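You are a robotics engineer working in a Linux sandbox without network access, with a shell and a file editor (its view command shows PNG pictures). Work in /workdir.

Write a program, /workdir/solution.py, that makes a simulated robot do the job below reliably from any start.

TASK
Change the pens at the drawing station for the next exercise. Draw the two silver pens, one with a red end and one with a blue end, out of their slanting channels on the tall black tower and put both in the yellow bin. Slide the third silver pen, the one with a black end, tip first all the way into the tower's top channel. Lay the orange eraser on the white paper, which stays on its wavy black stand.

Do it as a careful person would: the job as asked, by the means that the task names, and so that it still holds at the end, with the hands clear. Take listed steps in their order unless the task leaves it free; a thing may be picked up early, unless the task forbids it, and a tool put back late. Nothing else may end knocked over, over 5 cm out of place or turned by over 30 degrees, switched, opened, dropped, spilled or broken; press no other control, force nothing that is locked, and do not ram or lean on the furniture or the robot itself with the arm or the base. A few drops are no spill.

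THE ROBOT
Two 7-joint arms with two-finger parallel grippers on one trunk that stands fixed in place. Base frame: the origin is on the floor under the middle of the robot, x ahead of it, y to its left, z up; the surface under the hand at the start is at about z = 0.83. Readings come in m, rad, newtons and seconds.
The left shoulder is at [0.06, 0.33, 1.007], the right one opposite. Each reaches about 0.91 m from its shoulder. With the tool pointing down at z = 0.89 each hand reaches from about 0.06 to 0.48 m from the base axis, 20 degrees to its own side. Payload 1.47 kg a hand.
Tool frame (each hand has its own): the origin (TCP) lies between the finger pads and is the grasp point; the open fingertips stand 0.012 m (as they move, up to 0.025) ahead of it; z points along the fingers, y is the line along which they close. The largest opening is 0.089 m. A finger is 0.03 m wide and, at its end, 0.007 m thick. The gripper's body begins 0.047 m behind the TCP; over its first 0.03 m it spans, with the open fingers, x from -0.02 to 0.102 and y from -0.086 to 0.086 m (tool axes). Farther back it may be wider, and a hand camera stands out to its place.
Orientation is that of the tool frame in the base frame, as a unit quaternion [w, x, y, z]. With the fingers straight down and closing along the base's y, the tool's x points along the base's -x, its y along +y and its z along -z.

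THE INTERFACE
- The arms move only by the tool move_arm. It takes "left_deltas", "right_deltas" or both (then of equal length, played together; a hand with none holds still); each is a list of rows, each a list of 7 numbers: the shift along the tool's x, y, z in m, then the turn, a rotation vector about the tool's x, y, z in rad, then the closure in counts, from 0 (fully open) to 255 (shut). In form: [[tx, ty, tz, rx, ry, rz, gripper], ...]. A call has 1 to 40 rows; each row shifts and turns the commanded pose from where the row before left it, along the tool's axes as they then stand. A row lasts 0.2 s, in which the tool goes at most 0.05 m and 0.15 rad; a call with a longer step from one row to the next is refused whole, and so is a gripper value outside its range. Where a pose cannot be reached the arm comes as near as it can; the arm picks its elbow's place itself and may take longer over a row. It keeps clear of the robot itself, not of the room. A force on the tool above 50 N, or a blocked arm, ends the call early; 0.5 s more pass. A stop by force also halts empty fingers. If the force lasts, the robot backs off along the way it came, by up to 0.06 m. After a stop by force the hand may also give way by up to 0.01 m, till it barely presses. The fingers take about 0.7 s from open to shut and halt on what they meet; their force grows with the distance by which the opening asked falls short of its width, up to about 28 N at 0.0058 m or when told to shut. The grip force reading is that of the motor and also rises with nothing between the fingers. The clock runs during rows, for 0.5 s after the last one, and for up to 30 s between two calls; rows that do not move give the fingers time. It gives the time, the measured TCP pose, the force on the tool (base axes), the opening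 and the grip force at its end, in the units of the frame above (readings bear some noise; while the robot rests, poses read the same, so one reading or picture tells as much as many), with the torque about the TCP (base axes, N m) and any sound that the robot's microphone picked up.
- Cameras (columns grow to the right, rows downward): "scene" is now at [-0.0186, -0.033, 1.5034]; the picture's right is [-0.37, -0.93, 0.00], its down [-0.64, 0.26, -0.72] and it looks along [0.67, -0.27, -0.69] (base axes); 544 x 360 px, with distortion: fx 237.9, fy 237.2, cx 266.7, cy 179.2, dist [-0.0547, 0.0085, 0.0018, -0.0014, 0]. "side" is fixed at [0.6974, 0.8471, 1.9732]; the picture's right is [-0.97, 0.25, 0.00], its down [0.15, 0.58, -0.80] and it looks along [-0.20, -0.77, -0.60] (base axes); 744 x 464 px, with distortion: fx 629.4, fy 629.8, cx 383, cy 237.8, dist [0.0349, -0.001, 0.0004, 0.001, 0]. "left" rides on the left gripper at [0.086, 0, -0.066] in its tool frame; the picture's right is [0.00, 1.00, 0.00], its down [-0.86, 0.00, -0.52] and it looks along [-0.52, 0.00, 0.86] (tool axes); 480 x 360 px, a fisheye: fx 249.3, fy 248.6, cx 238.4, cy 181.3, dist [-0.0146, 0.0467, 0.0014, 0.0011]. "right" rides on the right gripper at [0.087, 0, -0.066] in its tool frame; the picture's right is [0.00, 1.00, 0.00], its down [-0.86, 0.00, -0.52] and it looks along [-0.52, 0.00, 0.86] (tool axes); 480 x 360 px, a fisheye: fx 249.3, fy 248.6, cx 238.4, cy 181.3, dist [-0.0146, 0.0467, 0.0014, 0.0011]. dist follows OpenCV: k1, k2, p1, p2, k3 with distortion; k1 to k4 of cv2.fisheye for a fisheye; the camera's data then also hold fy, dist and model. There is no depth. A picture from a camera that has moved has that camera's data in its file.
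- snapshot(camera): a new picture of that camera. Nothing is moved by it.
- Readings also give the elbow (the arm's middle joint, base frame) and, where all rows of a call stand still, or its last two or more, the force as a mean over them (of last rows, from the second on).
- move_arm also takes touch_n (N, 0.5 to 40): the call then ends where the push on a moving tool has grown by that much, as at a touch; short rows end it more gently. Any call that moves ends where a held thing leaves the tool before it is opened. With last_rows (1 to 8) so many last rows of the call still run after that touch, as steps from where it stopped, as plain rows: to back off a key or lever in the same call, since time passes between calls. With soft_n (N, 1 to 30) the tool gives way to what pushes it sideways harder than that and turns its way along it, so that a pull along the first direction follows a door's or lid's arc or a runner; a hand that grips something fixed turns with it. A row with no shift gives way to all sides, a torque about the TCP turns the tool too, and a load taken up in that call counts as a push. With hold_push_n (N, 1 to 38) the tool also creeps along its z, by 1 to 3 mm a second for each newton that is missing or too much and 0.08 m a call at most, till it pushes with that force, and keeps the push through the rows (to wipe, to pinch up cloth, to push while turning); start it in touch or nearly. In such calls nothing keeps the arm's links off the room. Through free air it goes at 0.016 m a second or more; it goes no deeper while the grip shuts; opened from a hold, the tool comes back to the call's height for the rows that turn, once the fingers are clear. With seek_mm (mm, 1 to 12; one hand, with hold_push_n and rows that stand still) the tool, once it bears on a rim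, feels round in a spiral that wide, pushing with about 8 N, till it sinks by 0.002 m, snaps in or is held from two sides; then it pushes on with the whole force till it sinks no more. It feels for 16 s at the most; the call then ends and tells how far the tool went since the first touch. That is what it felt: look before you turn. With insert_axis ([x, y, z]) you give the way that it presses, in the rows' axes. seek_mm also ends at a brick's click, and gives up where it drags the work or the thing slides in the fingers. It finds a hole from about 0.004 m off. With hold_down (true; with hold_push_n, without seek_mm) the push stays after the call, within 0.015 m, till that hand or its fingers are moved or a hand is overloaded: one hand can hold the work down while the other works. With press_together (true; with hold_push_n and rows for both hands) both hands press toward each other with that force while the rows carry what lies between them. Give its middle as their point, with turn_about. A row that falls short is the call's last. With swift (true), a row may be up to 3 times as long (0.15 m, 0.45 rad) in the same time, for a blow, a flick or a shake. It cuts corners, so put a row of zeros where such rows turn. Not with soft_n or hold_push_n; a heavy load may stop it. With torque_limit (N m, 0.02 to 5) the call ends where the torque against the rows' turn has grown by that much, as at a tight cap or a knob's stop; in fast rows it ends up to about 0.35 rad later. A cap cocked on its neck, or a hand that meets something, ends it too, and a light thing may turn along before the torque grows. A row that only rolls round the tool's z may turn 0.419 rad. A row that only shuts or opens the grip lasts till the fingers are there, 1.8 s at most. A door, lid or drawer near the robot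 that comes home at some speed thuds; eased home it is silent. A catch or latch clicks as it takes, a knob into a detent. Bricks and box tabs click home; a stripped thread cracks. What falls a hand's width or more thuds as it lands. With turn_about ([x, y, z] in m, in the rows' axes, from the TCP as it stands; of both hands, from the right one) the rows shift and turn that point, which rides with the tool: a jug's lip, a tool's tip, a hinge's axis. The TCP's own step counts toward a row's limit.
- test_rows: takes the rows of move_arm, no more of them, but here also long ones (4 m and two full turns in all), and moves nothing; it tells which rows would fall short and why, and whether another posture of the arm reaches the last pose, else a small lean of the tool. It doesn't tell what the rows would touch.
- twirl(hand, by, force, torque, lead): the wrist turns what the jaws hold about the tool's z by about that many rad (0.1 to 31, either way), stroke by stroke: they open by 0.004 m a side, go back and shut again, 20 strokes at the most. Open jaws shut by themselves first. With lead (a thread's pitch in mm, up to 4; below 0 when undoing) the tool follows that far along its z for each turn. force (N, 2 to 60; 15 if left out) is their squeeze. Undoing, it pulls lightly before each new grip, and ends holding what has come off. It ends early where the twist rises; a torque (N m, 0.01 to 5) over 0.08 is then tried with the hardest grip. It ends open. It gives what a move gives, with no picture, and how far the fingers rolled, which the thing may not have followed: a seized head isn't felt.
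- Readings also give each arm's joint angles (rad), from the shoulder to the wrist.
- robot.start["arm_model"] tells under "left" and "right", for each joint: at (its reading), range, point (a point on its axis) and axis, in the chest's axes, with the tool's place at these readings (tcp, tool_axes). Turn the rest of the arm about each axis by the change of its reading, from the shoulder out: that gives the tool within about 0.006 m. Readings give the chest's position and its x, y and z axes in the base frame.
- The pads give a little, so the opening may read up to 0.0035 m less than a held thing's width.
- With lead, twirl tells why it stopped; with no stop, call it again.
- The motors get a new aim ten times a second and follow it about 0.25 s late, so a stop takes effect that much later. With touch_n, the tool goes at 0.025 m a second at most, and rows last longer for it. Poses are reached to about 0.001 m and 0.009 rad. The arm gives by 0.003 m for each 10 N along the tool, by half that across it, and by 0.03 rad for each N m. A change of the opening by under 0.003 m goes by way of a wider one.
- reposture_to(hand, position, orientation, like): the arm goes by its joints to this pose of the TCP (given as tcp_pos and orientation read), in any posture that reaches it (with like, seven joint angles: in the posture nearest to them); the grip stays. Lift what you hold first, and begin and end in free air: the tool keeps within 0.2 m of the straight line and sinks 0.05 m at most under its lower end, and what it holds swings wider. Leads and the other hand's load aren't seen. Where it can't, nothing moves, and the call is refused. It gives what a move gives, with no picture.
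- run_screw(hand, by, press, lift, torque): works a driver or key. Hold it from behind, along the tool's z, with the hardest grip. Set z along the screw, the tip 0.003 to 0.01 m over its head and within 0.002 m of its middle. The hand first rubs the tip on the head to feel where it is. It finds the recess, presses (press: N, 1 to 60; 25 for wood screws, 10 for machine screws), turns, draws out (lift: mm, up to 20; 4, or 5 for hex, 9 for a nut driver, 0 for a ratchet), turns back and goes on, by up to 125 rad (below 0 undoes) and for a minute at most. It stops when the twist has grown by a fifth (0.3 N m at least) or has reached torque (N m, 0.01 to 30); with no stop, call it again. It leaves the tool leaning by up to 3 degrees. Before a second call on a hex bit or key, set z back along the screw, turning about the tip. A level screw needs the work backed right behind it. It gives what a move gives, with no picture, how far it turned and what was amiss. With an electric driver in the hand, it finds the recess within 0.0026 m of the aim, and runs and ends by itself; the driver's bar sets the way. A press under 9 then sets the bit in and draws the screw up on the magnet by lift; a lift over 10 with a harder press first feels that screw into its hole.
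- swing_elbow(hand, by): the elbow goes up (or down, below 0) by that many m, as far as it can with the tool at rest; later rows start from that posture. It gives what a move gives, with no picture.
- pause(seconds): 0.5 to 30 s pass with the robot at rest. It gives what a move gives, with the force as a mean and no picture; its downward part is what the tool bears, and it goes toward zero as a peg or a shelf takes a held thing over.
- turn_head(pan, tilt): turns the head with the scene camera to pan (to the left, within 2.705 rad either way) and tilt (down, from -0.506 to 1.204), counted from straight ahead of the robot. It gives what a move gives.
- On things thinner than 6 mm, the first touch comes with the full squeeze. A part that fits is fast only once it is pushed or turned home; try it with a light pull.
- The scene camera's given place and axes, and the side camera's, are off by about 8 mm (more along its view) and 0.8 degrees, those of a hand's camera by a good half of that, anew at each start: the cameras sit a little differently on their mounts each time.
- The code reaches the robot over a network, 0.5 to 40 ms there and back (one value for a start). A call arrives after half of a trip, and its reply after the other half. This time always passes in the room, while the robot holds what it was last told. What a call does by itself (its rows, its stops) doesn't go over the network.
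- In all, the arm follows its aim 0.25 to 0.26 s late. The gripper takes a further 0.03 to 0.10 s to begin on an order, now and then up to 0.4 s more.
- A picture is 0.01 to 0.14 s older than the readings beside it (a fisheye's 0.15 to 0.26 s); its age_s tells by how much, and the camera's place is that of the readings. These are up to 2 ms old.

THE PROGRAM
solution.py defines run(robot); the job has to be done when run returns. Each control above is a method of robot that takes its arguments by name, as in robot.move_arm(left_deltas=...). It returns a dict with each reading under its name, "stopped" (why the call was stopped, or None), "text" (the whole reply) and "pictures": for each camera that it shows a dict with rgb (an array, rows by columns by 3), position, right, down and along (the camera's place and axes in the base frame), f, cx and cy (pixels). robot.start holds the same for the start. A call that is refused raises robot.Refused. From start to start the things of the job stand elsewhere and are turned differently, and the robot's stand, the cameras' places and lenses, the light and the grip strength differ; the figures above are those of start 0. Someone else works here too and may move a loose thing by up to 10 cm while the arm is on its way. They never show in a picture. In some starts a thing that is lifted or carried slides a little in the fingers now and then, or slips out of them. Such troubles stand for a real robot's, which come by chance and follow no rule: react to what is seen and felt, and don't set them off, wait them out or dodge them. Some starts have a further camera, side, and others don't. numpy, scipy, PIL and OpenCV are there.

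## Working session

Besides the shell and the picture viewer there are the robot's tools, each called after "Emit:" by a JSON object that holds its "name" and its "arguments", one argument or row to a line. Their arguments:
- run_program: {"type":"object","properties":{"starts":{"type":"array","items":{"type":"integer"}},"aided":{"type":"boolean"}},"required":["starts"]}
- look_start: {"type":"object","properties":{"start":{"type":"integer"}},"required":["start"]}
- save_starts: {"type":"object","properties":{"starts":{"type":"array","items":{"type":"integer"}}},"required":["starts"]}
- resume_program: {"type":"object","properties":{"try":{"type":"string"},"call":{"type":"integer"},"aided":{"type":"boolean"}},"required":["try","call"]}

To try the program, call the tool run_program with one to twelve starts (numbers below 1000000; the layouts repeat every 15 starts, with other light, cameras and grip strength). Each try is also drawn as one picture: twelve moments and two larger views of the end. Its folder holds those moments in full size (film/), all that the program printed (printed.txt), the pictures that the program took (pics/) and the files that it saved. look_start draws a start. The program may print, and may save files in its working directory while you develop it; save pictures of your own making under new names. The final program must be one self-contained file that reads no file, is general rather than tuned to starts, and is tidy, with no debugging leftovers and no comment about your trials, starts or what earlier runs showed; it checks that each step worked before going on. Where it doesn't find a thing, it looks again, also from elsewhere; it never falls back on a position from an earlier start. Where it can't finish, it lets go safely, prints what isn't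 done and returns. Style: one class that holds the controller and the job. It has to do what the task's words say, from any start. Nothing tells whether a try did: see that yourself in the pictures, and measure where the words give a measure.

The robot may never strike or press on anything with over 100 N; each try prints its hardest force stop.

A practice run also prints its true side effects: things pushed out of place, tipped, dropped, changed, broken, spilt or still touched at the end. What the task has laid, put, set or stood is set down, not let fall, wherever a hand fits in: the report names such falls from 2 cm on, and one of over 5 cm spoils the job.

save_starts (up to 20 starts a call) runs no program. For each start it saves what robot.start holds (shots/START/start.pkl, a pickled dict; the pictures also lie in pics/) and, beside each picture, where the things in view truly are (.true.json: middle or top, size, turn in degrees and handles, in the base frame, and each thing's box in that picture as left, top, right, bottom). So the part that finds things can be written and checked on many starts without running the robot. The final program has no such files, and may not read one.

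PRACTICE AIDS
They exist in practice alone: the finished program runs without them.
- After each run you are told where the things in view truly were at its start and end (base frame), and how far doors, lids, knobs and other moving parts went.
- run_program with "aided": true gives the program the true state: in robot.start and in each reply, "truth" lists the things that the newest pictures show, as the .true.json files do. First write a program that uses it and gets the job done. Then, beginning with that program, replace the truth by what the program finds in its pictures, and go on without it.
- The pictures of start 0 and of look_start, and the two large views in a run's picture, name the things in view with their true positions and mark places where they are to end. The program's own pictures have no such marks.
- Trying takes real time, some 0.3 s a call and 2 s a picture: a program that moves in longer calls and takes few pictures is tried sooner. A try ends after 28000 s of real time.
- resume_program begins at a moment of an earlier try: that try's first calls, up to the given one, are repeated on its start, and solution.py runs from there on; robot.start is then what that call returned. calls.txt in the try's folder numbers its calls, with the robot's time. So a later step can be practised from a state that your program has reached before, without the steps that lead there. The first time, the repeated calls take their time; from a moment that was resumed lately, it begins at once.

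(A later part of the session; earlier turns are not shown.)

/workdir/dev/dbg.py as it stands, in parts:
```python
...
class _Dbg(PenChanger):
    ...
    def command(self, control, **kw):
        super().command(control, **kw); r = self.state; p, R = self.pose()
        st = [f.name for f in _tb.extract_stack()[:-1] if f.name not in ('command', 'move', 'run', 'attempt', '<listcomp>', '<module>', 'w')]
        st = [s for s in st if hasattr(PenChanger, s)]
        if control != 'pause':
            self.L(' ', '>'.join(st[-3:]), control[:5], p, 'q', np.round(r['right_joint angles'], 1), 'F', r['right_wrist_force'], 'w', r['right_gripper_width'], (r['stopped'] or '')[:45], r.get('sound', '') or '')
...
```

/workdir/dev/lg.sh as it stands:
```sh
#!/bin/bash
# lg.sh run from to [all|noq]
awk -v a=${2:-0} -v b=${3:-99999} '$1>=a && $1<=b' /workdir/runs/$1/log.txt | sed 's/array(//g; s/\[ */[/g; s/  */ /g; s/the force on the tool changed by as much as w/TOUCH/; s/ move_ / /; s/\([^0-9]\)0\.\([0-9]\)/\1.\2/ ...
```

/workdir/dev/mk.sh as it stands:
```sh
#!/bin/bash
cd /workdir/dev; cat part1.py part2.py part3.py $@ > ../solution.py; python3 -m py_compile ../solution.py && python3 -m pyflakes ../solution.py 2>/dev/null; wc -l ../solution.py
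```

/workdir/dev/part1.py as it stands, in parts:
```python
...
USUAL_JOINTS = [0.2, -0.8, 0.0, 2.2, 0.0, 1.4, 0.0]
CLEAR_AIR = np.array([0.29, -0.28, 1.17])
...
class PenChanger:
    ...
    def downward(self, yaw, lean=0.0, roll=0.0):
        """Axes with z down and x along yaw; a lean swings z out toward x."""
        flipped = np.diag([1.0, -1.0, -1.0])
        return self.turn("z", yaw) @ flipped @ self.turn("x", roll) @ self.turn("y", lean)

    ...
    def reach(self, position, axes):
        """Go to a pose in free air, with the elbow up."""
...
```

```bash
cd /workdir/dev; cat > uw2.py <<'E'


def run(robot):
    P = _Dbg(robot); axes = P.downward(0, 22); x, y, z, w = Rotation.from_matrix(axes).as_quat().tolist()
    P.reach(np.array([0.33, -0.30, 1.3]), P.downward(0)); P.reach(CLEAR_AIR, axes)
    for like in (USUAL_JOINTS, [3, 1.1, -3, 2.3, .2, 1.5, 0], USUAL_JOINTS):
        P.command("reposture_to", hand="right", position=CLEAR_AIR.tolist(), orientation=[w, x, y, z], like=like)
        print(P.state['t'], P.state['right_joint angles'], P.state['text'][:200].replace('\n', ' '))
E
./mk.sh dbg.py uw2.py
```

```text
1458 ../solution.py
```

Emit:
{"name": "run_program", "arguments": {
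  "starts": [150],
  "aided": true
}}

```text
start 150: the program ran to its end; ended at 20 s after 6 calls; force stops 0; side effects: none; picture: runs/044_start150/film.png
truly, at the start (base frame, m): red plotting pen middle [0.625, -0.365, 1.187], turned -29.0 degrees; parts bin middle [0.296, -0.487, 0.892], turned 87.0 degrees; blue plotting pen middle [0.627, -0.362, 1.129], turned 35.0 degrees; black plotting pen middle [0.35, -0.112, 0.839], turned 90.0 degrees; top pen channel top [0.691, -0.363, 1.162], turned 0.0 degrees; eraser middle [0.279, 0.008, 0.836], turned 97.0 degrees; white paper middle [0.613, -0.01, 0.969]; aluminium cube middle [0.389, 0.347, 0.85], turned 91.0 degrees; aluminium cube middle [0.389, 0.305, 0.85], turned 90.0 degrees; aluminium cube middle [0.389, 0.389, 0.85], turned 89.0 degrees; aluminium cube middle [0.431, 0.347, 0.85], turned 91.0 degrees; aluminium cube middle [0.431, 0.305, 0.85], turned 89.0 degrees; aluminium cube middle [0.431, 0.389, 0.85], turned 89.0 degrees; aluminium cube middle [0.473, 0.347, 0.85], turned 90.0 degrees; aluminium cube middle [0.473, 0.305, 0.85], turned 89.0 degrees; silver cube tray middle [0.431, 0.347, 0.835], turned 90.0 degrees
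truly, at the end (base frame, m): red plotting pen middle [0.625, -0.365, 1.187], turned -29.0 degrees; parts bin middle [0.296, -0.487, 0.892], turned 87.0 degrees; blue plotting pen middle [0.627, -0.362, 1.129], turned 35.0 degrees; black plotting pen middle [0.35, -0.112, 0.839], turned 90.0 degrees; top pen channel top [0.691, -0.363, 1.162], turned 0.0 degrees; eraser middle [0.279, 0.008, 0.836], turned 97.0 degrees; white paper middle [0.613, -0.01, 0.969]; aluminium cube middle [0.586, -0.402, 0.971], turned 90.0 degrees; aluminium cube middle [0.389, 0.347, 0.85], turned 91.0 degrees; aluminium cube middle [0.389, 0.305, 0.85], turned 90.0 degrees; aluminium cube middle [0.389, 0.389, 0.85], turned 89.0 degrees; aluminium cube middle [0.431, 0.347, 0.85], turned 91.0 degrees; aluminium cube middle [0.431, 0.305, 0.85], turned 89.0 degrees; aluminium cube middle [0.431, 0.389, 0.85], turned 89.0 degrees; aluminium cube middle [0.473, 0.347, 0.85], turned 90.0 degrees; aluminium cube middle [0.473, 0.305, 0.85], turned 89.0 degrees
truly, parts that move: reference pin slides from 0 (shut) to 35 (open) mm: 0 at the start, 0 to 0 on the way, 0 at the end
8.2 [0.194, -1.059, 0.052, 2.33, -0.035, 1.497, 0.22] t: 8.2 left_tcp_pos: [0.3271, 0.3303, 1.2294] left_orientation: [0.001, 0.0, 1.0, 0.0] left_wrist_force: [-0.5, 0.3, -0.2] left_wrist_torque: [0.01, 0.01, 0.0] left_gripper_width: 0.0887 left_finger_f
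12.8 [2.892, 1.11, -2.943, 2.325, 0.23, 1.531, -0.089] t: 12.8 left_tcp_pos: [0.327, 0.3304, 1.2294] left_orientation: [0.001, 0.0, 1.0, 0.0] left_wrist_force: [-0.2, 0.7, 0.6] left_wrist_torque: [-0.01, -0.01, -0.01] left_gripper_width: 0.0887 left_finge
19.6 [0.199, -1.058, 0.051, 2.328, -0.04, 1.499, 0.229] t: 19.6 left_tcp_pos: [0.3271, 0.3303, 1.2294] left_orientation: [0.001, 0.0, 1.0, 0.0] left_wrist_force: [-0.9, 0.5, 0.0] left_wrist_torque: [0.02, 0.0, 0.01] left_gripper_width: 0.0887 left_finger_f
```

```bash
cd /workdir/dev; cp bak/final_c.py ../solution.py; python3 -c "
from PIL import Image
Image.open('/workdir/runs/044_start150/film.png').crop((0,0,1280,600)).save('/tmp/uw.png')"
```

```text
(no output)
```

View /tmp/uw.png

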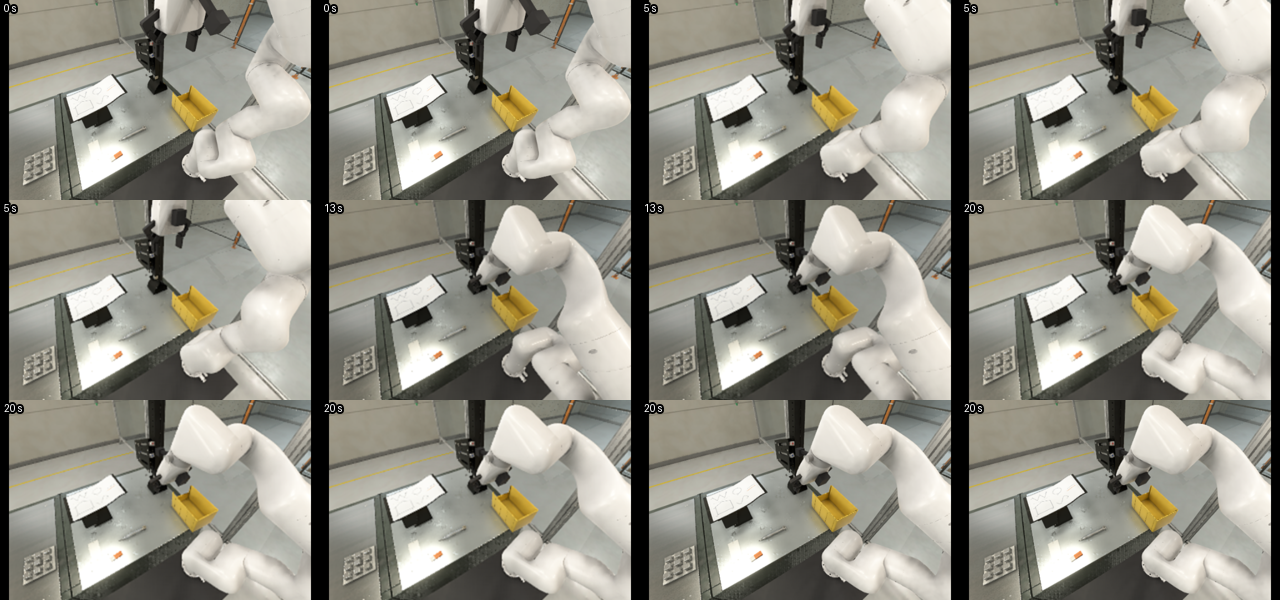

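```bash
cd /workdir/dev; awk '$2>92 && $2<135' ../runs/043_start165/calls.txt | tr '\n' '|'; echo; ./lg.sh 042_start150 84 128 all | grep -v SPOT | sed 's/ F \[[^]]*\]//' | cut -c1-130; ls ../runs/043_start165/film | tr '\n' ' '
```

```text
53 94.6 s move_arm|54 95.5 s swing_elbow|55 99.6 s reposture_to|56 101.1 s move_arm|57 102.3 s swing_elbow|58 103.4 s pause|59 103.4 s snapshot|60 105.5 s move_arm|61 106.5 s swing_elbow|62 107.5 s pause|63 107.6 s snapshot|64 109.6 s move_arm|65 113.6 s move_arm|66 115.4 s swing_elbow|67 117.7 s move_arm|68 118.6 s swing_elbow|69 121.5 s move_arm|70 122.2 s move_arm|71 123.3 s move_arm|72 124.5 s move_arm|73 127.4 s move_arm|74 129.2 s move_arm|
84.8 clear_pen>put_in_bin>set_down [.365 -.503 1.081] q [-2.4 .9 2.4 2.3 -.8 1.6 -2.9] w .0331 
84.8 RET set_down True 
90.8 unwind>go_round>reach [.291 -.28 1.169] q [-2.4 1.1 3. 2.3 -.3 1.6 .6] w .0331 
91.6 go_round>reach>raise_elbow swing [.291 -.28 1.169] q [-2.4 1.1 3. 2.3 -.3 1.6 .6] w .0331 
97.2 look_at>travel>unwind repos [.29 -.28 1.17] q [.2 -1.1 .1 2.3 -0. 1.5 .2] w .0331 
97.2 RET unwind None 
98.7 travel>go_round>reach [.238 -.469 1.139] q [0. -1.2 -.3 2.4 -.3 1.6 .1] w .0331 
99.9 go_round>reach>raise_elbow swing [.238 -.469 1.139] q [-.5 -1.1 -.1 2.4 -0. 1.5 -.3] w .0331 
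100.9 LOOK v009 find 
100.9 RET is_seen_in_bin True 
100.9 RET clear_pen None 
102.5 travel>go_round>reach [.24 -.469 1.139] q [-.5 -1.1 -.1 2.4 -0. 1.5 -.3] w .0331 
103.5 go_round>reach>raise_elbow swing [.239 -.471 1.139] q [-.7 -1.1 -0. 2.4 .1 1.5 -.5] w .0331 
104.5 LOOK v010 find 
106.3 clear_pen>draw_out>grip [.24 -.47 1.139] q [-.7 -1.1 -0. 2.4 .1 1.5 -.5] w .0334 
110.2 travel>go_round>reach [.24 -.47 1.14] q [-.6 -1.5 .9 3. -.7 1.2 -.4] w .0334 
111.9 go_round>reach>raise_elbow swing [.24 -.47 1.14] q [.4 -.9 .2 2.8 -1.2 2. .1] w .0334 
114.2 travel>go_round>reach [.543 -.298 1.154] q [.4 .4 .3 1.6 -1.4 2.2 .2] w .0334 
115.0 go_round>reach>raise_elbow swing [.543 -.298 1.154] q [.4 .4 .3 1.6 -1.4 2.2 .2] w .0334 
117.9 clear_pen>draw_out [.541 -.356 1.153] q [.3 .3 .3 1.8 -1.4 2.1 .2] w .0334 
118.6 clear_pen>draw_out [.546 -.356 1.153] q [.3 .3 .3 1.7 -1.4 2.1 .2] w .0334 
119.5 clear_pen>draw_out>grip [.546 -.356 1.153] q [.3 .3 .3 1.7 -1.4 2.1 .2] w .0201 
120.7 clear_pen>draw_out [.531 -.357 1.157] q [.3 .2 .3 1.8 -1.4 2.1 .3] w .0201 
123.6 clear_pen>draw_out [.368 -.356 1.204] q [.4 -.3 .3 2.2 -1.2 2.2 .2] w .0194 
123.6 PLAN 15 9.44 [.369 -.477 .862] z [.017 .241 -.97 ] yaw 176 room .0039
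125.3 travel>go_round>reach [.326 -.215 1.092] q [.5 .2 .5 2. -.8 2.4 .7] w .0194 
00_0s.png 01_16s.png 02_34s.png 03_52s.png 04_73s.png 05_95s.png 06_114s.png 07_138s.png 08_166s.png 09_196s.png 10_236s.png 11_271s.png 
```

```bash
cd /workdir; cmp solution.py dev/bak/final_c.py && echo same; diff dev/bak/final_b.py solution.py | grep '^>' | cut -c3-; python3 -m pyflakes solution.py; grep -c "^class " solution.py
```

```text
same
# Places in the air, in the tower's axes, by which the hand gets round the tower.
TURNING_PLACES = [(-0.14, 0.14, -0.15), (-0.18, 0.13, -0.16)]
BEFORE_TOWER = (-0.19, -0.03, -0.14)
BYPASSES = [(-0.16, 0.05, -0.1), (-0.21, 0.05, -0.05)]

ATTEMPTS = 14
        """Go straight to a pose, or round by the open side of the tower where that is safer.

        On such a detour a load is turned low over the middle of the table, if there is room.
        """
            for place in TURNING_PLACES if self.cargo else ():
                turning = [(self.by_tower(*place), hand) for hand in (here[1], axes)]
                detours += [turning, turning + [(self.by_tower(*BEFORE_TOWER), axes)]]
            for back in (self.by_tower(*place) for place in BYPASSES):
        if "bin" in self.places:
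            centre, axes = self.places["bin"]
            unmoved = np.r_[centre[:2], self.bearing(axes[:, 0])]
            fits.append((agreement(unmoved) + 0.01, unmoved))
    def is_edgewise(self, name):
        """Whether the fingers have shut on the eraser as it stood on its narrow side."""
        return name == "eraser" and self.holds() and self.state["right_gripper_width"] < ERASER_SIZE[1] - 0.006

        if self.is_edgewise(name):
            # Held by its upper half alone, it can be tipped over.
            self.grip(ERASER_SIZE[1])
            self.back_away(ERASER_SIZE[1] / 2)
            self.grip(0)
    def set_down(self, pose, touch, doubt, away=UP):
        """Ease the load down till it touches and let go, unless it touches too early; tells whether it let go."""
        self.move(position + 0.012 * UP, axes, touch_n=touch)
        if not self.state["stopped"]:
            self.move(position - doubt * UP, axes, step=0.001, touch_n=touch / 2)
        self.move(self.pose()[0] + 0.03 * away, step=0.01)
    def lay_aside(self, roll=0):
        """Set the load down on a free part of the table, turned so that it is easy to pick up again.

        With a roll about its length, a thing that was standing on its narrow side tips onto its face.
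        """
            options += [(cost, self.resting_pose(spot, axes @ self.turn("x", angle))) for angle in {roll, -roll}]
        pose = self.best_option(options, 0.03 if roll else 0.07)[1]
        if not self.set_down(pose, 4, 0.004, -pose[1][:, 2] * (1, 1, 0.1) if roll else UP):
        if self.holds() and 0.016 < self.state["right_gripper_width"] < 0.030:
                yellow = self.sample(view, "yellow", self.grid(dot, 0.006, 0.003)).mean()
                if contrast > 0.25 + 2 * yellow and (np.abs((dot - centre) @ axes)[:2] < BIN_SIZE[:2]).all():
        for tries_left in (2, 1, 0):
            self.pick_up(name, self.places["paper"][0], lean)
            if not (tries_left and self.is_edgewise(name)):
                break
            self.lay_aside(roll=50)
1
python3.13: No module named pyflakes
```

Emit:
{"name": "run_program", "arguments": {
  "starts": [173,174,175,176,177,178,179,180,181,184,185,187]
}}

```text
start 173: the program ran to its end; ended at 255 s after 144 calls; force stops 0; side effects: none; picture: runs/045_start173/film.png
truly, at the start (base frame, m): red plotting pen middle [0.675, -0.415, 1.187], turned -29.0 degrees; parts bin middle [0.432, -0.412, 0.892], turned 72.0 degrees; blue plotting pen middle [0.677, -0.412, 1.129], turned 35.0 degrees; black plotting pen middle [0.4, -0.162, 0.839], turned 90.0 degrees; top pen channel top [0.741, -0.413, 1.162], turned 0.0 degrees; eraser middle [0.482, -0.009, 0.836], turned -54.0 degrees; white paper middle [0.663, -0.06, 0.969]; aluminium cube middle [0.439, 0.339, 0.85], turned 89.0 degrees; aluminium cube middle [0.439, 0.297, 0.85], turned 91.0 degrees; aluminium cube middle [0.439, 0.255, 0.85], turned 90.0 degrees; aluminium cube middle [0.481, 0.339, 0.85], turned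 89.0 degrees; aluminium cube middle [0.481, 0.297, 0.85], turned 91.0 degrees; aluminium cube middle [0.481, 0.255, 0.85], turned 89.0 degrees; silver cube tray middle [0.481, 0.297, 0.835], turned 90.0 degrees; aluminium cube middle [0.523, 0.339, 0.85], turned 91.0 degrees; aluminium cube middle [0.523, 0.297, 0.85], turned 90.0 degrees
truly, at the end (base frame, m): red plotting pen middle [0.414, -0.429, 0.843], turned 68.0 degrees; parts bin middle [0.432, -0.412, 0.892], turned 72.0 degrees; blue plotting pen middle [0.427, -0.389, 0.843], turned 71.0 degrees; black plotting pen middle [0.677, -0.415, 1.187], turned 85.0 degrees; top pen channel top [0.741, -0.413, 1.162], turned 0.0 degrees; eraser middle [0.638, -0.068, 0.97], turned 83.0 degrees; white paper middle [0.662, -0.06, 0.969]; reference pin middle [0.714, -0.215, 1.459], slid to 0.0 (shut 0.0, open 0.035); aluminium cube middle [0.439, 0.339, 0.85], turned 89.0 degrees; aluminium cube middle [0.439, 0.297, 0.85], turned 91.0 degrees; aluminium cube middle [0.439, 0.255, 0.85], turned 90.0 degrees; aluminium cube middle [0.481, 0.339, 0.85], turned 89.0 degrees; aluminium cube middle [0.481, 0.297, 0.85], turned 91.0 degrees; aluminium cube middle [0.481, 0.255, 0.85], turned 89.0 degrees; silver cube tray middle [0.481, 0.297, 0.835], turned 90.0 degrees; aluminium cube middle [0.523, 0.339, 0.85], turned 91.0 degrees
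truly, parts that move: reference pin slides from 0 (shut) to 35 (open) mm: 0 at the start, 0 to 0 on the way, 0 at the end
The job is done.

start 174: the program ran to its end; ended at 220 s after 131 calls; force stops 0; side effects: none; picture: runs/045_start174/film.png
truly, at the start (base frame, m): red plotting pen middle [0.725, -0.365, 1.187], turned -29.0 degrees; parts bin middle [0.502, -0.361, 0.892], turned -161.0 degrees; blue plotting pen middle [0.727, -0.362, 1.129], turned 35.0 degrees; black plotting pen middle [0.45, -0.112, 0.839], turned 90.0 degrees; top pen channel top [0.791, -0.363, 1.162], turned 0.0 degrees; eraser middle [0.374, -0.001, 0.836], turned -50.0 degrees; white paper middle [0.713, -0.01, 0.969]; aluminium cube middle [0.489, 0.347, 0.85], turned 91.0 degrees; aluminium cube middle [0.489, 0.305, 0.85], turned 90.0 degrees; aluminium cube middle [0.489, 0.389, 0.85], turned 89.0 degrees; aluminium cube middle [0.531, 0.347, 0.85], turned 91.0 degrees; aluminium cube middle [0.531, 0.305, 0.85], turned 89.0 degrees; aluminium cube middle [0.531, 0.389, 0.85], turned 89.0 degrees; silver cube tray middle [0.531, 0.347, 0.835], turned 90.0 degrees
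truly, at the end (base frame, m): red plotting pen middle [0.546, -0.376, 0.843], turned 18.0 degrees; parts bin middle [0.503, -0.361, 0.892], turned -161.0 degrees; blue plotting pen middle [0.487, -0.381, 0.843], turned -162.0 degrees; black plotting pen middle [0.728, -0.365, 1.186], turned 104.0 degrees; top pen channel top [0.791, -0.363, 1.162], turned 0.0 degrees; eraser middle [0.676, -0.032, 0.971], turned -155.0 degrees; white paper middle [0.713, -0.01, 0.969]; reference pin middle [0.764, -0.165, 1.459], slid to 0.0 (shut 0.0, open 0.035); aluminium cube middle [0.489, 0.347, 0.85], turned 91.0 degrees; aluminium cube middle [0.489, 0.305, 0.85], turned 90.0 degrees; aluminium cube middle [0.489, 0.389, 0.85], turned 89.0 degrees; aluminium cube middle [0.531, 0.347, 0.85], turned 91.0 degrees; aluminium cube middle [0.531, 0.305, 0.85], turned 89.0 degrees; aluminium cube middle [0.531, 0.389, 0.85], turned 89.0 degrees; silver cube tray middle [0.531, 0.347, 0.835], turned 90.0 degrees
truly, parts that move: reference pin slides from 0 (shut) to 35 (open) mm: 0 at the start, 0 to 0 on the way, 0 at the end
Setback: the red pen slipped out of the fingers
The job is done.

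start 175: the program ran to its end; ended at 271 s after 169 calls; force stops 0; side effects: none; picture: runs/045_start175/film.png
truly, at the start (base frame, m): red plotting pen middle [0.675, -0.415, 1.187], turned -29.0 degrees; parts bin middle [0.48, -0.477, 0.892], turned -1.0 degrees; blue plotting pen middle [0.677, -0.412, 1.129], turned 35.0 degrees; black plotting pen middle [0.4, -0.162, 0.839], turned 90.0 degrees; top pen channel top [0.741, -0.413, 1.162], turned 0.0 degrees; eraser middle [0.354, -0.301, 0.836], turned -159.0 degrees; white paper middle [0.663, -0.06, 0.969]; aluminium cube middle [0.439, 0.339, 0.85], turned 89.0 degrees; aluminium cube middle [0.439, 0.297, 0.85], turned 91.0 degrees; aluminium cube middle [0.439, 0.255, 0.85], turned 90.0 degrees; aluminium cube middle [0.481, 0.339, 0.85], turned 89.0 degrees; aluminium cube middle [0.481, 0.297, 0.85], turned 91.0 degrees; aluminium cube middle [0.481, 0.255, 0.85], turned 89.0 degrees; silver cube tray middle [0.481, 0.297, 0.835], turned 90.0 degrees; aluminium cube middle [0.523, 0.339, 0.85], turned 91.0 degrees; aluminium cube middle [0.523, 0.297, 0.85], turned 90.0 degrees
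truly, at the end (base frame, m): red plotting pen middle [0.458, -0.468, 0.843], turned -2.0 degrees; parts bin middle [0.48, -0.477, 0.892], turned -1.0 degrees; blue plotting pen middle [0.498, -0.466, 0.843], turned 2.0 degrees; black plotting pen middle [0.678, -0.413, 1.186], turned 105.0 degrees; top pen channel top [0.741, -0.413, 1.162], turned 0.0 degrees; eraser middle [0.625, -0.084, 0.971], turned -157.0 degrees; white paper middle [0.663, -0.059, 0.969]; reference pin middle [0.714, -0.215, 1.459], slid to 0.0 (shut 0.0, open 0.035); aluminium cube middle [0.439, 0.339, 0.85], turned 89.0 degrees; aluminium cube middle [0.439, 0.297, 0.85], turned 91.0 degrees; aluminium cube middle [0.439, 0.255, 0.85], turned 90.0 degrees; aluminium cube middle [0.481, 0.339, 0.85], turned 89.0 degrees; aluminium cube middle [0.481, 0.297, 0.85], turned 91.0 degrees; aluminium cube middle [0.481, 0.255, 0.85], turned 89.0 degrees; silver cube tray middle [0.481, 0.297, 0.835], turned 90.0 degrees; aluminium cube middle [0.523, 0.339, 0.85], turned 91.0 degrees
truly, parts that move: reference pin slides from 0 (shut) to 35 (open) mm: 0 at the start, 0 to 0 on the way, 0 at the end
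Setback: the fingers did not get the eraser as planned
The job is done.

start 176: the program ran to its end; ended at 241 s after 140 calls; force stops 0; side effects: none; picture: runs/045_start176/film.png
truly, at the start (base frame, m): red plotting pen middle [0.725, -0.465, 1.187], turned -29.0 degrees; parts bin middle [0.38, -0.484, 0.892], turned 6.0 degrees; blue plotting pen middle [0.727, -0.462, 1.129], turned 35.0 degrees; black plotting pen middle [0.45, -0.212, 0.839], turned 90.0 degrees; top pen channel top [0.791, -0.463, 1.162], turned 0.0 degrees; eraser middle [0.353, -0.269, 0.836], turned -47.0 degrees; white paper middle [0.713, -0.11, 0.969]; aluminium cube middle [0.489, 0.289, 0.85], turned 89.0 degrees; aluminium cube middle [0.489, 0.247, 0.85], turned 91.0 degrees; aluminium cube middle [0.489, 0.205, 0.85], turned 90.0 degrees; aluminium cube middle [0.531, 0.289, 0.85], turned 89.0 degrees; aluminium cube middle [0.531, 0.247, 0.85], turned 91.0 degrees; aluminium cube middle [0.531, 0.205, 0.85], turned 89.0 degrees
truly, at the end (base frame, m): red plotting pen middle [0.358, -0.474, 0.843], turned 2.0 degrees; parts bin middle [0.38, -0.484, 0.892], turned 6.0 degrees; blue plotting pen middle [0.398, -0.469, 0.843], turned 7.0 degrees; black plotting pen middle [0.727, -0.462, 1.187], turned 97.0 degrees; top pen channel top [0.791, -0.463, 1.162], turned 0.0 degrees; eraser middle [0.701, -0.122, 0.97], turned 17.0 degrees; white paper middle [0.712, -0.109, 0.968]; reference pin middle [0.764, -0.265, 1.459], slid to 0.0 (shut 0.0, open 0.035); aluminium cube middle [0.489, 0.289, 0.85], turned 89.0 degrees; aluminium cube middle [0.489, 0.247, 0.85], turned 91.0 degrees; aluminium cube middle [0.489, 0.205, 0.85], turned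 90.0 degrees; aluminium cube middle [0.531, 0.289, 0.85], turned 89.0 degrees; aluminium cube middle [0.531, 0.247, 0.85], turned 91.0 degrees; aluminium cube middle [0.531, 0.205, 0.85], turned 89.0 degrees
truly, parts that move: reference pin slides from 0 (shut) to 35 (open) mm: 0 at the start, 0 to 0 on the way, 0 at the end
The job is done.

start 177: the program ran to its end; ended at 277 s after 174 calls; force stops 0; side effects: none; picture: runs/045_start177/film.png
truly, at the start (base frame, m): red plotting pen middle [0.725, -0.515, 1.187], turned -29.0 degrees; parts bin middle [0.516, -0.507, 0.892], turned 179.0 degrees; blue plotting pen middle [0.727, -0.512, 1.129], turned 35.0 degrees; black plotting pen middle [0.45, -0.262, 0.839], turned 90.0 degrees; top pen channel top [0.791, -0.513, 1.162], turned 0.0 degrees; eraser middle [0.354, -0.25, 0.836], turned 111.0 degrees; white paper middle [0.713, -0.16, 0.969]; aluminium cube middle [0.489, 0.239, 0.85], turned 89.0 degrees; aluminium cube middle [0.489, 0.197, 0.85], turned 91.0 degrees; aluminium cube middle [0.531, 0.239, 0.85], turned 89.0 degrees; aluminium cube middle [0.489, 0.155, 0.85], turned 90.0 degrees
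truly, at the end (base frame, m): red plotting pen middle [0.54, -0.522, 0.843], turned -179.0 degrees; parts bin middle [0.516, -0.507, 0.892], turned 179.0 degrees; blue plotting pen middle [0.492, -0.52, 0.843], turned 178.0 degrees; black plotting pen middle [0.727, -0.513, 1.187], turned 83.0 degrees; top pen channel top [0.791, -0.513, 1.162], turned 0.0 degrees; eraser middle [0.677, -0.181, 0.971], turned -137.0 degrees; white paper middle [0.713, -0.16, 0.969]; reference pin middle [0.764, -0.315, 1.459], slid to 0.0 (shut 0.0, open 0.035); aluminium cube middle [0.489, 0.239, 0.85], turned 89.0 degrees; aluminium cube middle [0.489, 0.197, 0.85], turned 91.0 degrees; aluminium cube middle [0.531, 0.239, 0.85], turned 89.0 degrees; aluminium cube middle [0.489, 0.155, 0.85], turned 90.0 degrees
truly, parts that move: reference pin slides from 0 (shut) to 35 (open) mm: 0 at the start, 0 to 0 on the way, 0 at the end
The job is done.

start 178: the program ran to its end; ended at 272 s after 176 calls; force stops 0; side effects: none; picture: runs/045_start178/film.png
truly, at the start (base frame, m): red plotting pen middle [0.725, -0.465, 1.187], turned -29.0 degrees; parts bin middle [0.466, -0.46, 0.892], turned -60.0 degrees; blue plotting pen middle [0.727, -0.462, 1.129], turned 35.0 degrees; black plotting pen middle [0.45, -0.212, 0.839], turned 90.0 degrees; top pen channel top [0.791, -0.463, 1.162], turned 0.0 degrees; eraser middle [0.359, -0.175, 0.836], turned 14.0 degrees; white paper middle [0.713, -0.11, 0.969]; aluminium cube middle [0.489, 0.289, 0.85], turned 89.0 degrees; aluminium cube middle [0.489, 0.247, 0.85], turned 91.0 degrees; aluminium cube middle [0.489, 0.205, 0.85], turned 90.0 degrees; aluminium cube middle [0.531, 0.289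, 0.85], turned 89.0 degrees; aluminium cube middle [0.531, 0.247, 0.85], turned 91.0 degrees; aluminium cube middle [0.531, 0.205, 0.85], turned 89.0 degrees
truly, at the end (base frame, m): red plotting pen middle [0.481, -0.434, 0.843], turned -60.0 degrees; parts bin middle [0.466, -0.46, 0.892], turned -60.0 degrees; blue plotting pen middle [0.488, -0.474, 0.843], turned -60.0 degrees; black plotting pen middle [0.728, -0.463, 1.186], turned -21.0 degrees; top pen channel top [0.791, -0.463, 1.162], turned 0.0 degrees; eraser middle [0.698, -0.122, 0.97], turned 17.0 degrees; white paper middle [0.712, -0.109, 0.969]; reference pin middle [0.764, -0.265, 1.459], slid to 0.0 (shut 0.0, open 0.035); aluminium cube middle [0.489, 0.289, 0.85], turned 89.0 degrees; aluminium cube middle [0.489, 0.247, 0.85], turned 91.0 degrees; aluminium cube middle [0.489, 0.205, 0.85], turned 90.0 degrees; aluminium cube middle [0.531, 0.289, 0.85], turned 89.0 degrees; aluminium cube middle [0.531, 0.247, 0.85], turned 91.0 degrees; aluminium cube middle [0.531, 0.205, 0.85], turned 89.0 degrees
truly, parts that move: reference pin slides from 0 (shut) to 35 (open) mm: 0 at the start, 0 to 0 on the way, 0 at the end
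Setback: the red pen slipped out of the fingers
Setback: the black pen slipped out of the fingers
Setback: the fingers did not get the eraser as planned
The job is done.

start 179: the program ran to its end; ended at 434 s after 266 calls; force stops 0; side effects: none; picture: runs/045_start179/film.png
truly, at the start (base frame, m): red plotting pen middle [0.675, -0.465, 1.187], turned -29.0 degrees; parts bin middle [0.389, -0.455, 0.892], turned 157.0 degrees; blue plotting pen middle [0.677, -0.462, 1.129], turned 35.0 degrees; black plotting pen middle [0.4, -0.212, 0.839], turned 90.0 degrees; top pen channel top [0.741, -0.463, 1.162], turned 0.0 degrees; eraser middle [0.509, -0.254, 0.836], turned 160.0 degrees; white paper middle [0.663, -0.11, 0.969]; aluminium cube middle [0.439, 0.289, 0.85], turned 89.0 degrees; aluminium cube middle [0.439, 0.247, 0.85], turned 91.0 degrees; aluminium cube middle [0.481, 0.289, 0.85], turned 89.0 degrees; aluminium cube middle [0.439, 0.205, 0.85], turned 90.0 degrees; aluminium cube middle [0.481, 0.247, 0.85], turned 91.0 degrees; aluminium cube middle [0.481, 0.205, 0.85], turned 89.0 degrees; aluminium cube middle [0.523, 0.289, 0.85], turned 91.0 degrees; silver cube tray middle [0.481, 0.247, 0.835], turned 90.0 degrees; aluminium cube middle [0.523, 0.247, 0.85], turned 90.0 degrees
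truly, at the end (base frame, m): red plotting pen middle [0.407, -0.453, 0.843], turned 65.0 degrees; parts bin middle [0.389, -0.455, 0.892], turned 157.0 degrees; blue plotting pen middle [0.366, -0.462, 0.843], turned 158.0 degrees; black plotting pen middle [0.677, -0.464, 1.187], turned 85.0 degrees; top pen channel top [0.741, -0.463, 1.162], turned 0.0 degrees; eraser middle [0.635, -0.12, 0.97], turned 110.0 degrees; white paper middle [0.663, -0.11, 0.969]; reference pin middle [0.714, -0.265, 1.459], slid to 0.0 (shut 0.0, open 0.035); aluminium cube middle [0.439, 0.289, 0.85], turned 89.0 degrees; aluminium cube middle [0.439, 0.247, 0.85], turned 91.0 degrees; aluminium cube middle [0.481, 0.289, 0.85], turned 89.0 degrees; aluminium cube middle [0.439, 0.205, 0.85], turned 90.0 degrees; aluminium cube middle [0.481, 0.247, 0.85], turned 91.0 degrees; aluminium cube middle [0.481, 0.205, 0.85], turned 89.0 degrees; aluminium cube middle [0.523, 0.289, 0.85], turned 91.0 degrees; silver cube tray middle [0.481, 0.247, 0.835], turned 90.0 degrees
truly, parts that move: reference pin slides from 0 (shut) to 35 (open) mm: 0 at the start, 0 to 0 on the way, 0 at the end
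Setback: the red pen slipped out of the fingers
Setback: the red pen slipped out of the fingers
The job is done.

start 180: the program ran to its end; ended at 346 s after 209 calls; force stops 0; side effects: none; picture: runs/045_start180/film.png
truly, at the start (base frame, m): red plotting pen middle [0.625, -0.365, 1.187], turned -29.0 degrees; parts bin middle [0.296, -0.487, 0.892], turned 87.0 degrees; blue plotting pen middle [0.627, -0.362, 1.129], turned 35.0 degrees; black plotting pen middle [0.35, -0.112, 0.839], turned 90.0 degrees; top pen channel top [0.691, -0.363, 1.162], turned 0.0 degrees; eraser middle [0.279, 0.008, 0.836], turned 97.0 degrees; white paper middle [0.613, -0.01, 0.969]; aluminium cube middle [0.431, 0.347, 0.85], turned 91.0 degrees; aluminium cube middle [0.431, 0.305, 0.85], turned 89.0 degrees; aluminium cube middle [0.473, 0.347, 0.85], turned 90.0 degrees; aluminium cube middle [0.473, 0.305, 0.85], turned 89.0 degrees; aluminium cube middle [0.389, 0.347, 0.85], turned 91.0 degrees; aluminium cube middle [0.389, 0.305, 0.85], turned 90.0 degrees; aluminium cube middle [0.431, 0.389, 0.85], turned 89.0 degrees; aluminium cube middle [0.473, 0.389, 0.85], turned 91.0 degrees; aluminium cube middle [0.389, 0.389, 0.85], turned 89.0 degrees
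truly, at the end (base frame, m): red plotting pen middle [0.309, -0.509, 0.843], turned -2.0 degrees; parts bin middle [0.297, -0.486, 0.892], turned 87.0 degrees; blue plotting pen middle [0.286, -0.462, 0.843], turned 88.0 degrees; black plotting pen middle [0.628, -0.362, 1.186], turned 87.0 degrees; top pen channel top [0.691, -0.363, 1.162], turned 0.0 degrees; eraser middle [0.595, -0.023, 0.97], turned 29.0 degrees; white paper middle [0.612, -0.009, 0.969]; reference pin middle [0.664, -0.165, 1.459], slid to 0.0 (shut 0.0, open 0.035); aluminium cube middle [0.431, 0.347, 0.85], turned 91.0 degrees; aluminium cube middle [0.431, 0.305, 0.85], turned 89.0 degrees; aluminium cube middle [0.473, 0.347, 0.85], turned 90.0 degrees; aluminium cube middle [0.473, 0.305, 0.85], turned 89.0 degrees; aluminium cube middle [0.389, 0.347, 0.85], turned 91.0 degrees; aluminium cube middle [0.389, 0.305, 0.85], turned 90.0 degrees; aluminium cube middle [0.431, 0.389, 0.85], turned 89.0 degrees; aluminium cube middle [0.473, 0.389, 0.85], turned 91.0 degrees
truly, parts that move: reference pin slides from 0 (shut) to 35 (open) mm: 0 at the start, 0 to 0 on the way, 0 at the end
Setback: the red pen slipped out of the fingers
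Setback: the fingers did not get the black pen as planned
The job is done.

start 181: the program ran to its end; ended at 360 s after 227 calls; force stops 0; side effects: none; picture: runs/045_start181/film.png
truly, at the start (base frame, m): red plotting pen middle [0.675, -0.415, 1.187], turned -29.0 degrees; parts bin middle [0.378, -0.479, 0.892], turned 134.0 degrees; blue plotting pen middle [0.677, -0.412, 1.129], turned 35.0 degrees; black plotting pen middle [0.4, -0.162, 0.839], turned 90.0 degrees; top pen channel top [0.741, -0.413, 1.162], turned 0.0 degrees; eraser middle [0.312, -0.216, 0.836], turned -43.0 degrees; white paper middle [0.663, -0.06, 0.969]; aluminium cube middle [0.439, 0.339, 0.85], turned 89.0 degrees; aluminium cube middle [0.439, 0.297, 0.85], turned 91.0 degrees; aluminium cube middle [0.439, 0.255, 0.85], turned 90.0 degrees; aluminium cube middle [0.481, 0.339, 0.85], turned 89.0 degrees; aluminium cube middle [0.481, 0.297, 0.85], turned 91.0 degrees; aluminium cube middle [0.481, 0.255, 0.85], turned 89.0 degrees; silver cube tray middle [0.481, 0.297, 0.835], turned 90.0 degrees; aluminium cube middle [0.523, 0.339, 0.85], turned 91.0 degrees; aluminium cube middle [0.523, 0.297, 0.85], turned 90.0 degrees
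truly, at the end (base frame, m): red plotting pen middle [0.386, -0.503, 0.843], turned 133.0 degrees; parts bin middle [0.378, -0.479, 0.892], turned 134.0 degrees; blue plotting pen middle [0.353, -0.471, 0.843], turned 132.0 degrees; black plotting pen middle [0.677, -0.414, 1.187], turned -33.0 degrees; top pen channel top [0.741, -0.413, 1.162], turned 0.0 degrees; eraser middle [0.627, -0.084, 0.971], turned -158.0 degrees; white paper middle [0.663, -0.06, 0.969]; reference pin middle [0.714, -0.215, 1.459], slid to 0.0 (shut 0.0, open 0.035); aluminium cube middle [0.439, 0.339, 0.85], turned 89.0 degrees; aluminium cube middle [0.439, 0.297, 0.85], turned 91.0 degrees; aluminium cube middle [0.439, 0.255, 0.85], turned 90.0 degrees; aluminium cube middle [0.481, 0.339, 0.85], turned 89.0 degrees; aluminium cube middle [0.481, 0.297, 0.85], turned 91.0 degrees; aluminium cube middle [0.481, 0.255, 0.85], turned 89.0 degrees; silver cube tray middle [0.481, 0.297, 0.835], turned 90.0 degrees; aluminium cube middle [0.523, 0.339, 0.85], turned 91.0 degrees
truly, parts that move: reference pin slides from 0 (shut) to 35 (open) mm: 0 at the start, 0 to 0 on the way, 0 at the end
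Setback: the fingers did not get the black pen as planned
Setback: the black pen slipped out of the fingers
Setback: the eraser slipped out of the fingers
The job is done.

start 184: the program ran to its end; ended at 260 s after 145 calls; force stops 0; side effects: none; picture: runs/045_start184/film.png
truly, at the start (base frame, m): red plotting pen middle [0.675, -0.465, 1.187], turned -29.0 degrees; parts bin middle [0.416, -0.498, 0.892], turned 104.0 degrees; blue plotting pen middle [0.677, -0.462, 1.129], turned 35.0 degrees; black plotting pen middle [0.4, -0.212, 0.839], turned 90.0 degrees; top pen channel top [0.741, -0.463, 1.162], turned 0.0 degrees; eraser middle [0.317, -0.104, 0.836], turned 115.0 degrees; white paper middle [0.663, -0.11, 0.969]; aluminium cube middle [0.439, 0.289, 0.85], turned 89.0 degrees; aluminium cube middle [0.439, 0.247, 0.85], turned 91.0 degrees; aluminium cube middle [0.481, 0.289, 0.85], turned 89.0 degrees; aluminium cube middle [0.439, 0.205, 0.85], turned 90.0 degrees; aluminium cube middle [0.481, 0.247, 0.85], turned 91.0 degrees; aluminium cube middle [0.481, 0.205, 0.85], turned 89.0 degrees; aluminium cube middle [0.523, 0.289, 0.85], turned 91.0 degrees; silver cube tray middle [0.481, 0.247, 0.835], turned 90.0 degrees; aluminium cube middle [0.523, 0.247, 0.85], turned 90.0 degrees
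truly, at the end (base frame, m): red plotting pen middle [0.406, -0.523, 0.843], turned 104.0 degrees; parts bin middle [0.416, -0.498, 0.892], turned 104.0 degrees; blue plotting pen middle [0.392, -0.483, 0.843], turned 106.0 degrees; black plotting pen middle [0.677, -0.462, 1.187], turned 96.0 degrees; top pen channel top [0.741, -0.463, 1.162], turned 0.0 degrees; eraser middle [0.644, -0.123, 0.97], turned 19.0 degrees; white paper middle [0.663, -0.11, 0.969]; reference pin middle [0.714, -0.265, 1.459], slid to 0.0 (shut 0.0, open 0.035); aluminium cube middle [0.439, 0.289, 0.85], turned 89.0 degrees; aluminium cube middle [0.439, 0.247, 0.85], turned 91.0 degrees; aluminium cube middle [0.481, 0.289, 0.85], turned 89.0 degrees; aluminium cube middle [0.439, 0.205, 0.85], turned 90.0 degrees; aluminium cube middle [0.481, 0.247, 0.85], turned 91.0 degrees; aluminium cube middle [0.481, 0.205, 0.85], turned 89.0 degrees; aluminium cube middle [0.523, 0.289, 0.85], turned 91.0 degrees; silver cube tray middle [0.481, 0.247, 0.835], turned 90.0 degrees
truly, parts that move: reference pin slides from 0 (shut) to 35 (open) mm: 0 at the start, 0 to 0 on the way, 0 at the end
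The job is done.

start 185: the program ran to its end; ended at 301 s after 171 calls; force stops 0; side effects: none; picture: runs/045_start185/film.png
truly, at the start (base frame, m): red plotting pen middle [0.675, -0.515, 1.187], turned -29.0 degrees; parts bin middle [0.489, -0.614, 0.892], turned 88.0 degrees; blue plotting pen middle [0.677, -0.512, 1.129], turned 35.0 degrees; black plotting pen middle [0.4, -0.262, 0.839], turned 90.0 degrees; top pen channel top [0.741, -0.514, 1.162], turned 0.0 degrees; eraser middle [0.451, -0.343, 0.836], turned 121.0 degrees; white paper middle [0.663, -0.16, 0.969]; aluminium cube middle [0.439, 0.239, 0.85], turned 89.0 degrees; aluminium cube middle [0.439, 0.197, 0.85], turned 91.0 degrees; aluminium cube middle [0.481, 0.239, 0.85], turned 89.0 degrees; aluminium cube middle [0.481, 0.197, 0.85], turned 91.0 degrees; aluminium cube middle [0.439, 0.155, 0.85], turned 90.0 degrees; aluminium cube middle [0.523, 0.239, 0.85], turned 91.0 degrees; silver cube tray middle [0.481, 0.197, 0.835], turned 90.0 degrees; aluminium cube middle [0.481, 0.155, 0.85], turned 89.0 degrees; aluminium cube middle [0.523, 0.197, 0.85], turned 90.0 degrees
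truly, at the end (base frame, m): red plotting pen middle [0.472, -0.634, 0.843], turned 87.0 degrees; parts bin middle [0.489, -0.614, 0.892], turned 88.0 degrees; blue plotting pen middle [0.474, -0.59, 0.843], turned 88.0 degrees; black plotting pen middle [0.678, -0.514, 1.186], turned 93.0 degrees; top pen channel top [0.741, -0.514, 1.162], turned 0.0 degrees; eraser middle [0.653, -0.172, 0.97], turned -15.0 degrees; white paper middle [0.663, -0.16, 0.969]; reference pin middle [0.714, -0.315, 1.459], slid to 0.0 (shut 0.0, open 0.035); aluminium cube middle [0.439, 0.239, 0.85], turned 89.0 degrees; aluminium cube middle [0.439, 0.197, 0.85], turned 91.0 degrees; aluminium cube middle [0.481, 0.239, 0.85], turned 89.0 degrees; aluminium cube middle [0.481, 0.197, 0.85], turned 91.0 degrees; aluminium cube middle [0.439, 0.155, 0.85], turned 90.0 degrees; aluminium cube middle [0.523, 0.239, 0.85], turned 91.0 degrees; silver cube tray middle [0.481, 0.197, 0.835], turned 90.0 degrees; aluminium cube middle [0.481, 0.155, 0.85], turned 89.0 degrees
truly, parts that move: reference pin slides from 0 (shut) to 35 (open) mm: 0 at the start, 0 to 0 on the way, 0 at the end
Setback: the fingers did not get the black pen as planned
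The job is done.

start 187: the program ran to its end; ended at 252 s after 140 calls; force stops 0; side effects: none; picture: runs/045_start187/film.png
truly, at the start (base frame, m): red plotting pen middle [0.725, -0.465, 1.187], turned -29.0 degrees; parts bin middle [0.422, -0.564, 0.892], turned 100.0 degrees; blue plotting pen middle [0.727, -0.462, 1.129], turned 35.0 degrees; black plotting pen middle [0.45, -0.212, 0.839], turned 90.0 degrees; top pen channel top [0.791, -0.463, 1.162], turned 0.0 degrees; eraser middle [0.371, -0.301, 0.836], turned -41.0 degrees; white paper middle [0.713, -0.11, 0.969]; aluminium cube middle [0.489, 0.289, 0.85], turned 89.0 degrees; aluminium cube middle [0.489, 0.247, 0.85], turned 91.0 degrees; aluminium cube middle [0.489, 0.205, 0.85], turned 90.0 degrees; aluminium cube middle [0.531, 0.289, 0.85], turned 89.0 degrees; aluminium cube middle [0.531, 0.247, 0.85], turned 91.0 degrees; aluminium cube middle [0.531, 0.205, 0.85], turned 89.0 degrees
truly, at the end (base frame, m): red plotting pen middle [0.415, -0.585, 0.843], turned 99.0 degrees; parts bin middle [0.422, -0.564, 0.892], turned 100.0 degrees; blue plotting pen middle [0.406, -0.542, 0.843], turned 102.0 degrees; black plotting pen middle [0.728, -0.464, 1.186], turned 93.0 degrees; top pen channel top [0.791, -0.463, 1.162], turned 0.0 degrees; eraser middle [0.692, -0.119, 0.97], turned 47.0 degrees; white paper middle [0.713, -0.11, 0.969]; reference pin middle [0.764, -0.265, 1.459], slid to 0.0 (shut 0.0, open 0.035); aluminium cube middle [0.489, 0.289, 0.85], turned 89.0 degrees; aluminium cube middle [0.489, 0.247, 0.85], turned 91.0 degrees; aluminium cube middle [0.489, 0.205, 0.85], turned 90.0 degrees; aluminium cube middle [0.531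, 0.289, 0.85], turned 89.0 degrees; aluminium cube middle [0.531, 0.247, 0.85], turned 91.0 degrees; aluminium cube middle [0.531, 0.205, 0.85], turned 89.0 degrees
truly, parts that move: reference pin slides from 0 (shut) to 35 (open) mm: 0 at the start, 0 to 0 on the way, 0 at the end
The job is done.
```

```bash
cd /workdir && cmp solution.py dev/bak/final_c.py && echo same && python3 -m py_compile solution.py && wc -l solution.py && grep -nE "open\(|pickle|truth|imwrite|\.save\(" solution.py; ls runs | tail -14; ls runs/045_start179; cat runs/045_start179/printed.txt
```

```text
same
1402 solution.py
043_start172
044_start150
045_start173
045_start174
045_start175
045_start176
045_start177
045_start178
045_start179
045_start180
045_start181
045_start184
045_start185
045_start187
calls.txt
film
film.png
pics
printed.txt
solution.py
Setback: the red pen slipped out of the fingers
Setback: the red pen slipped out of the fingers
The job is done.
```

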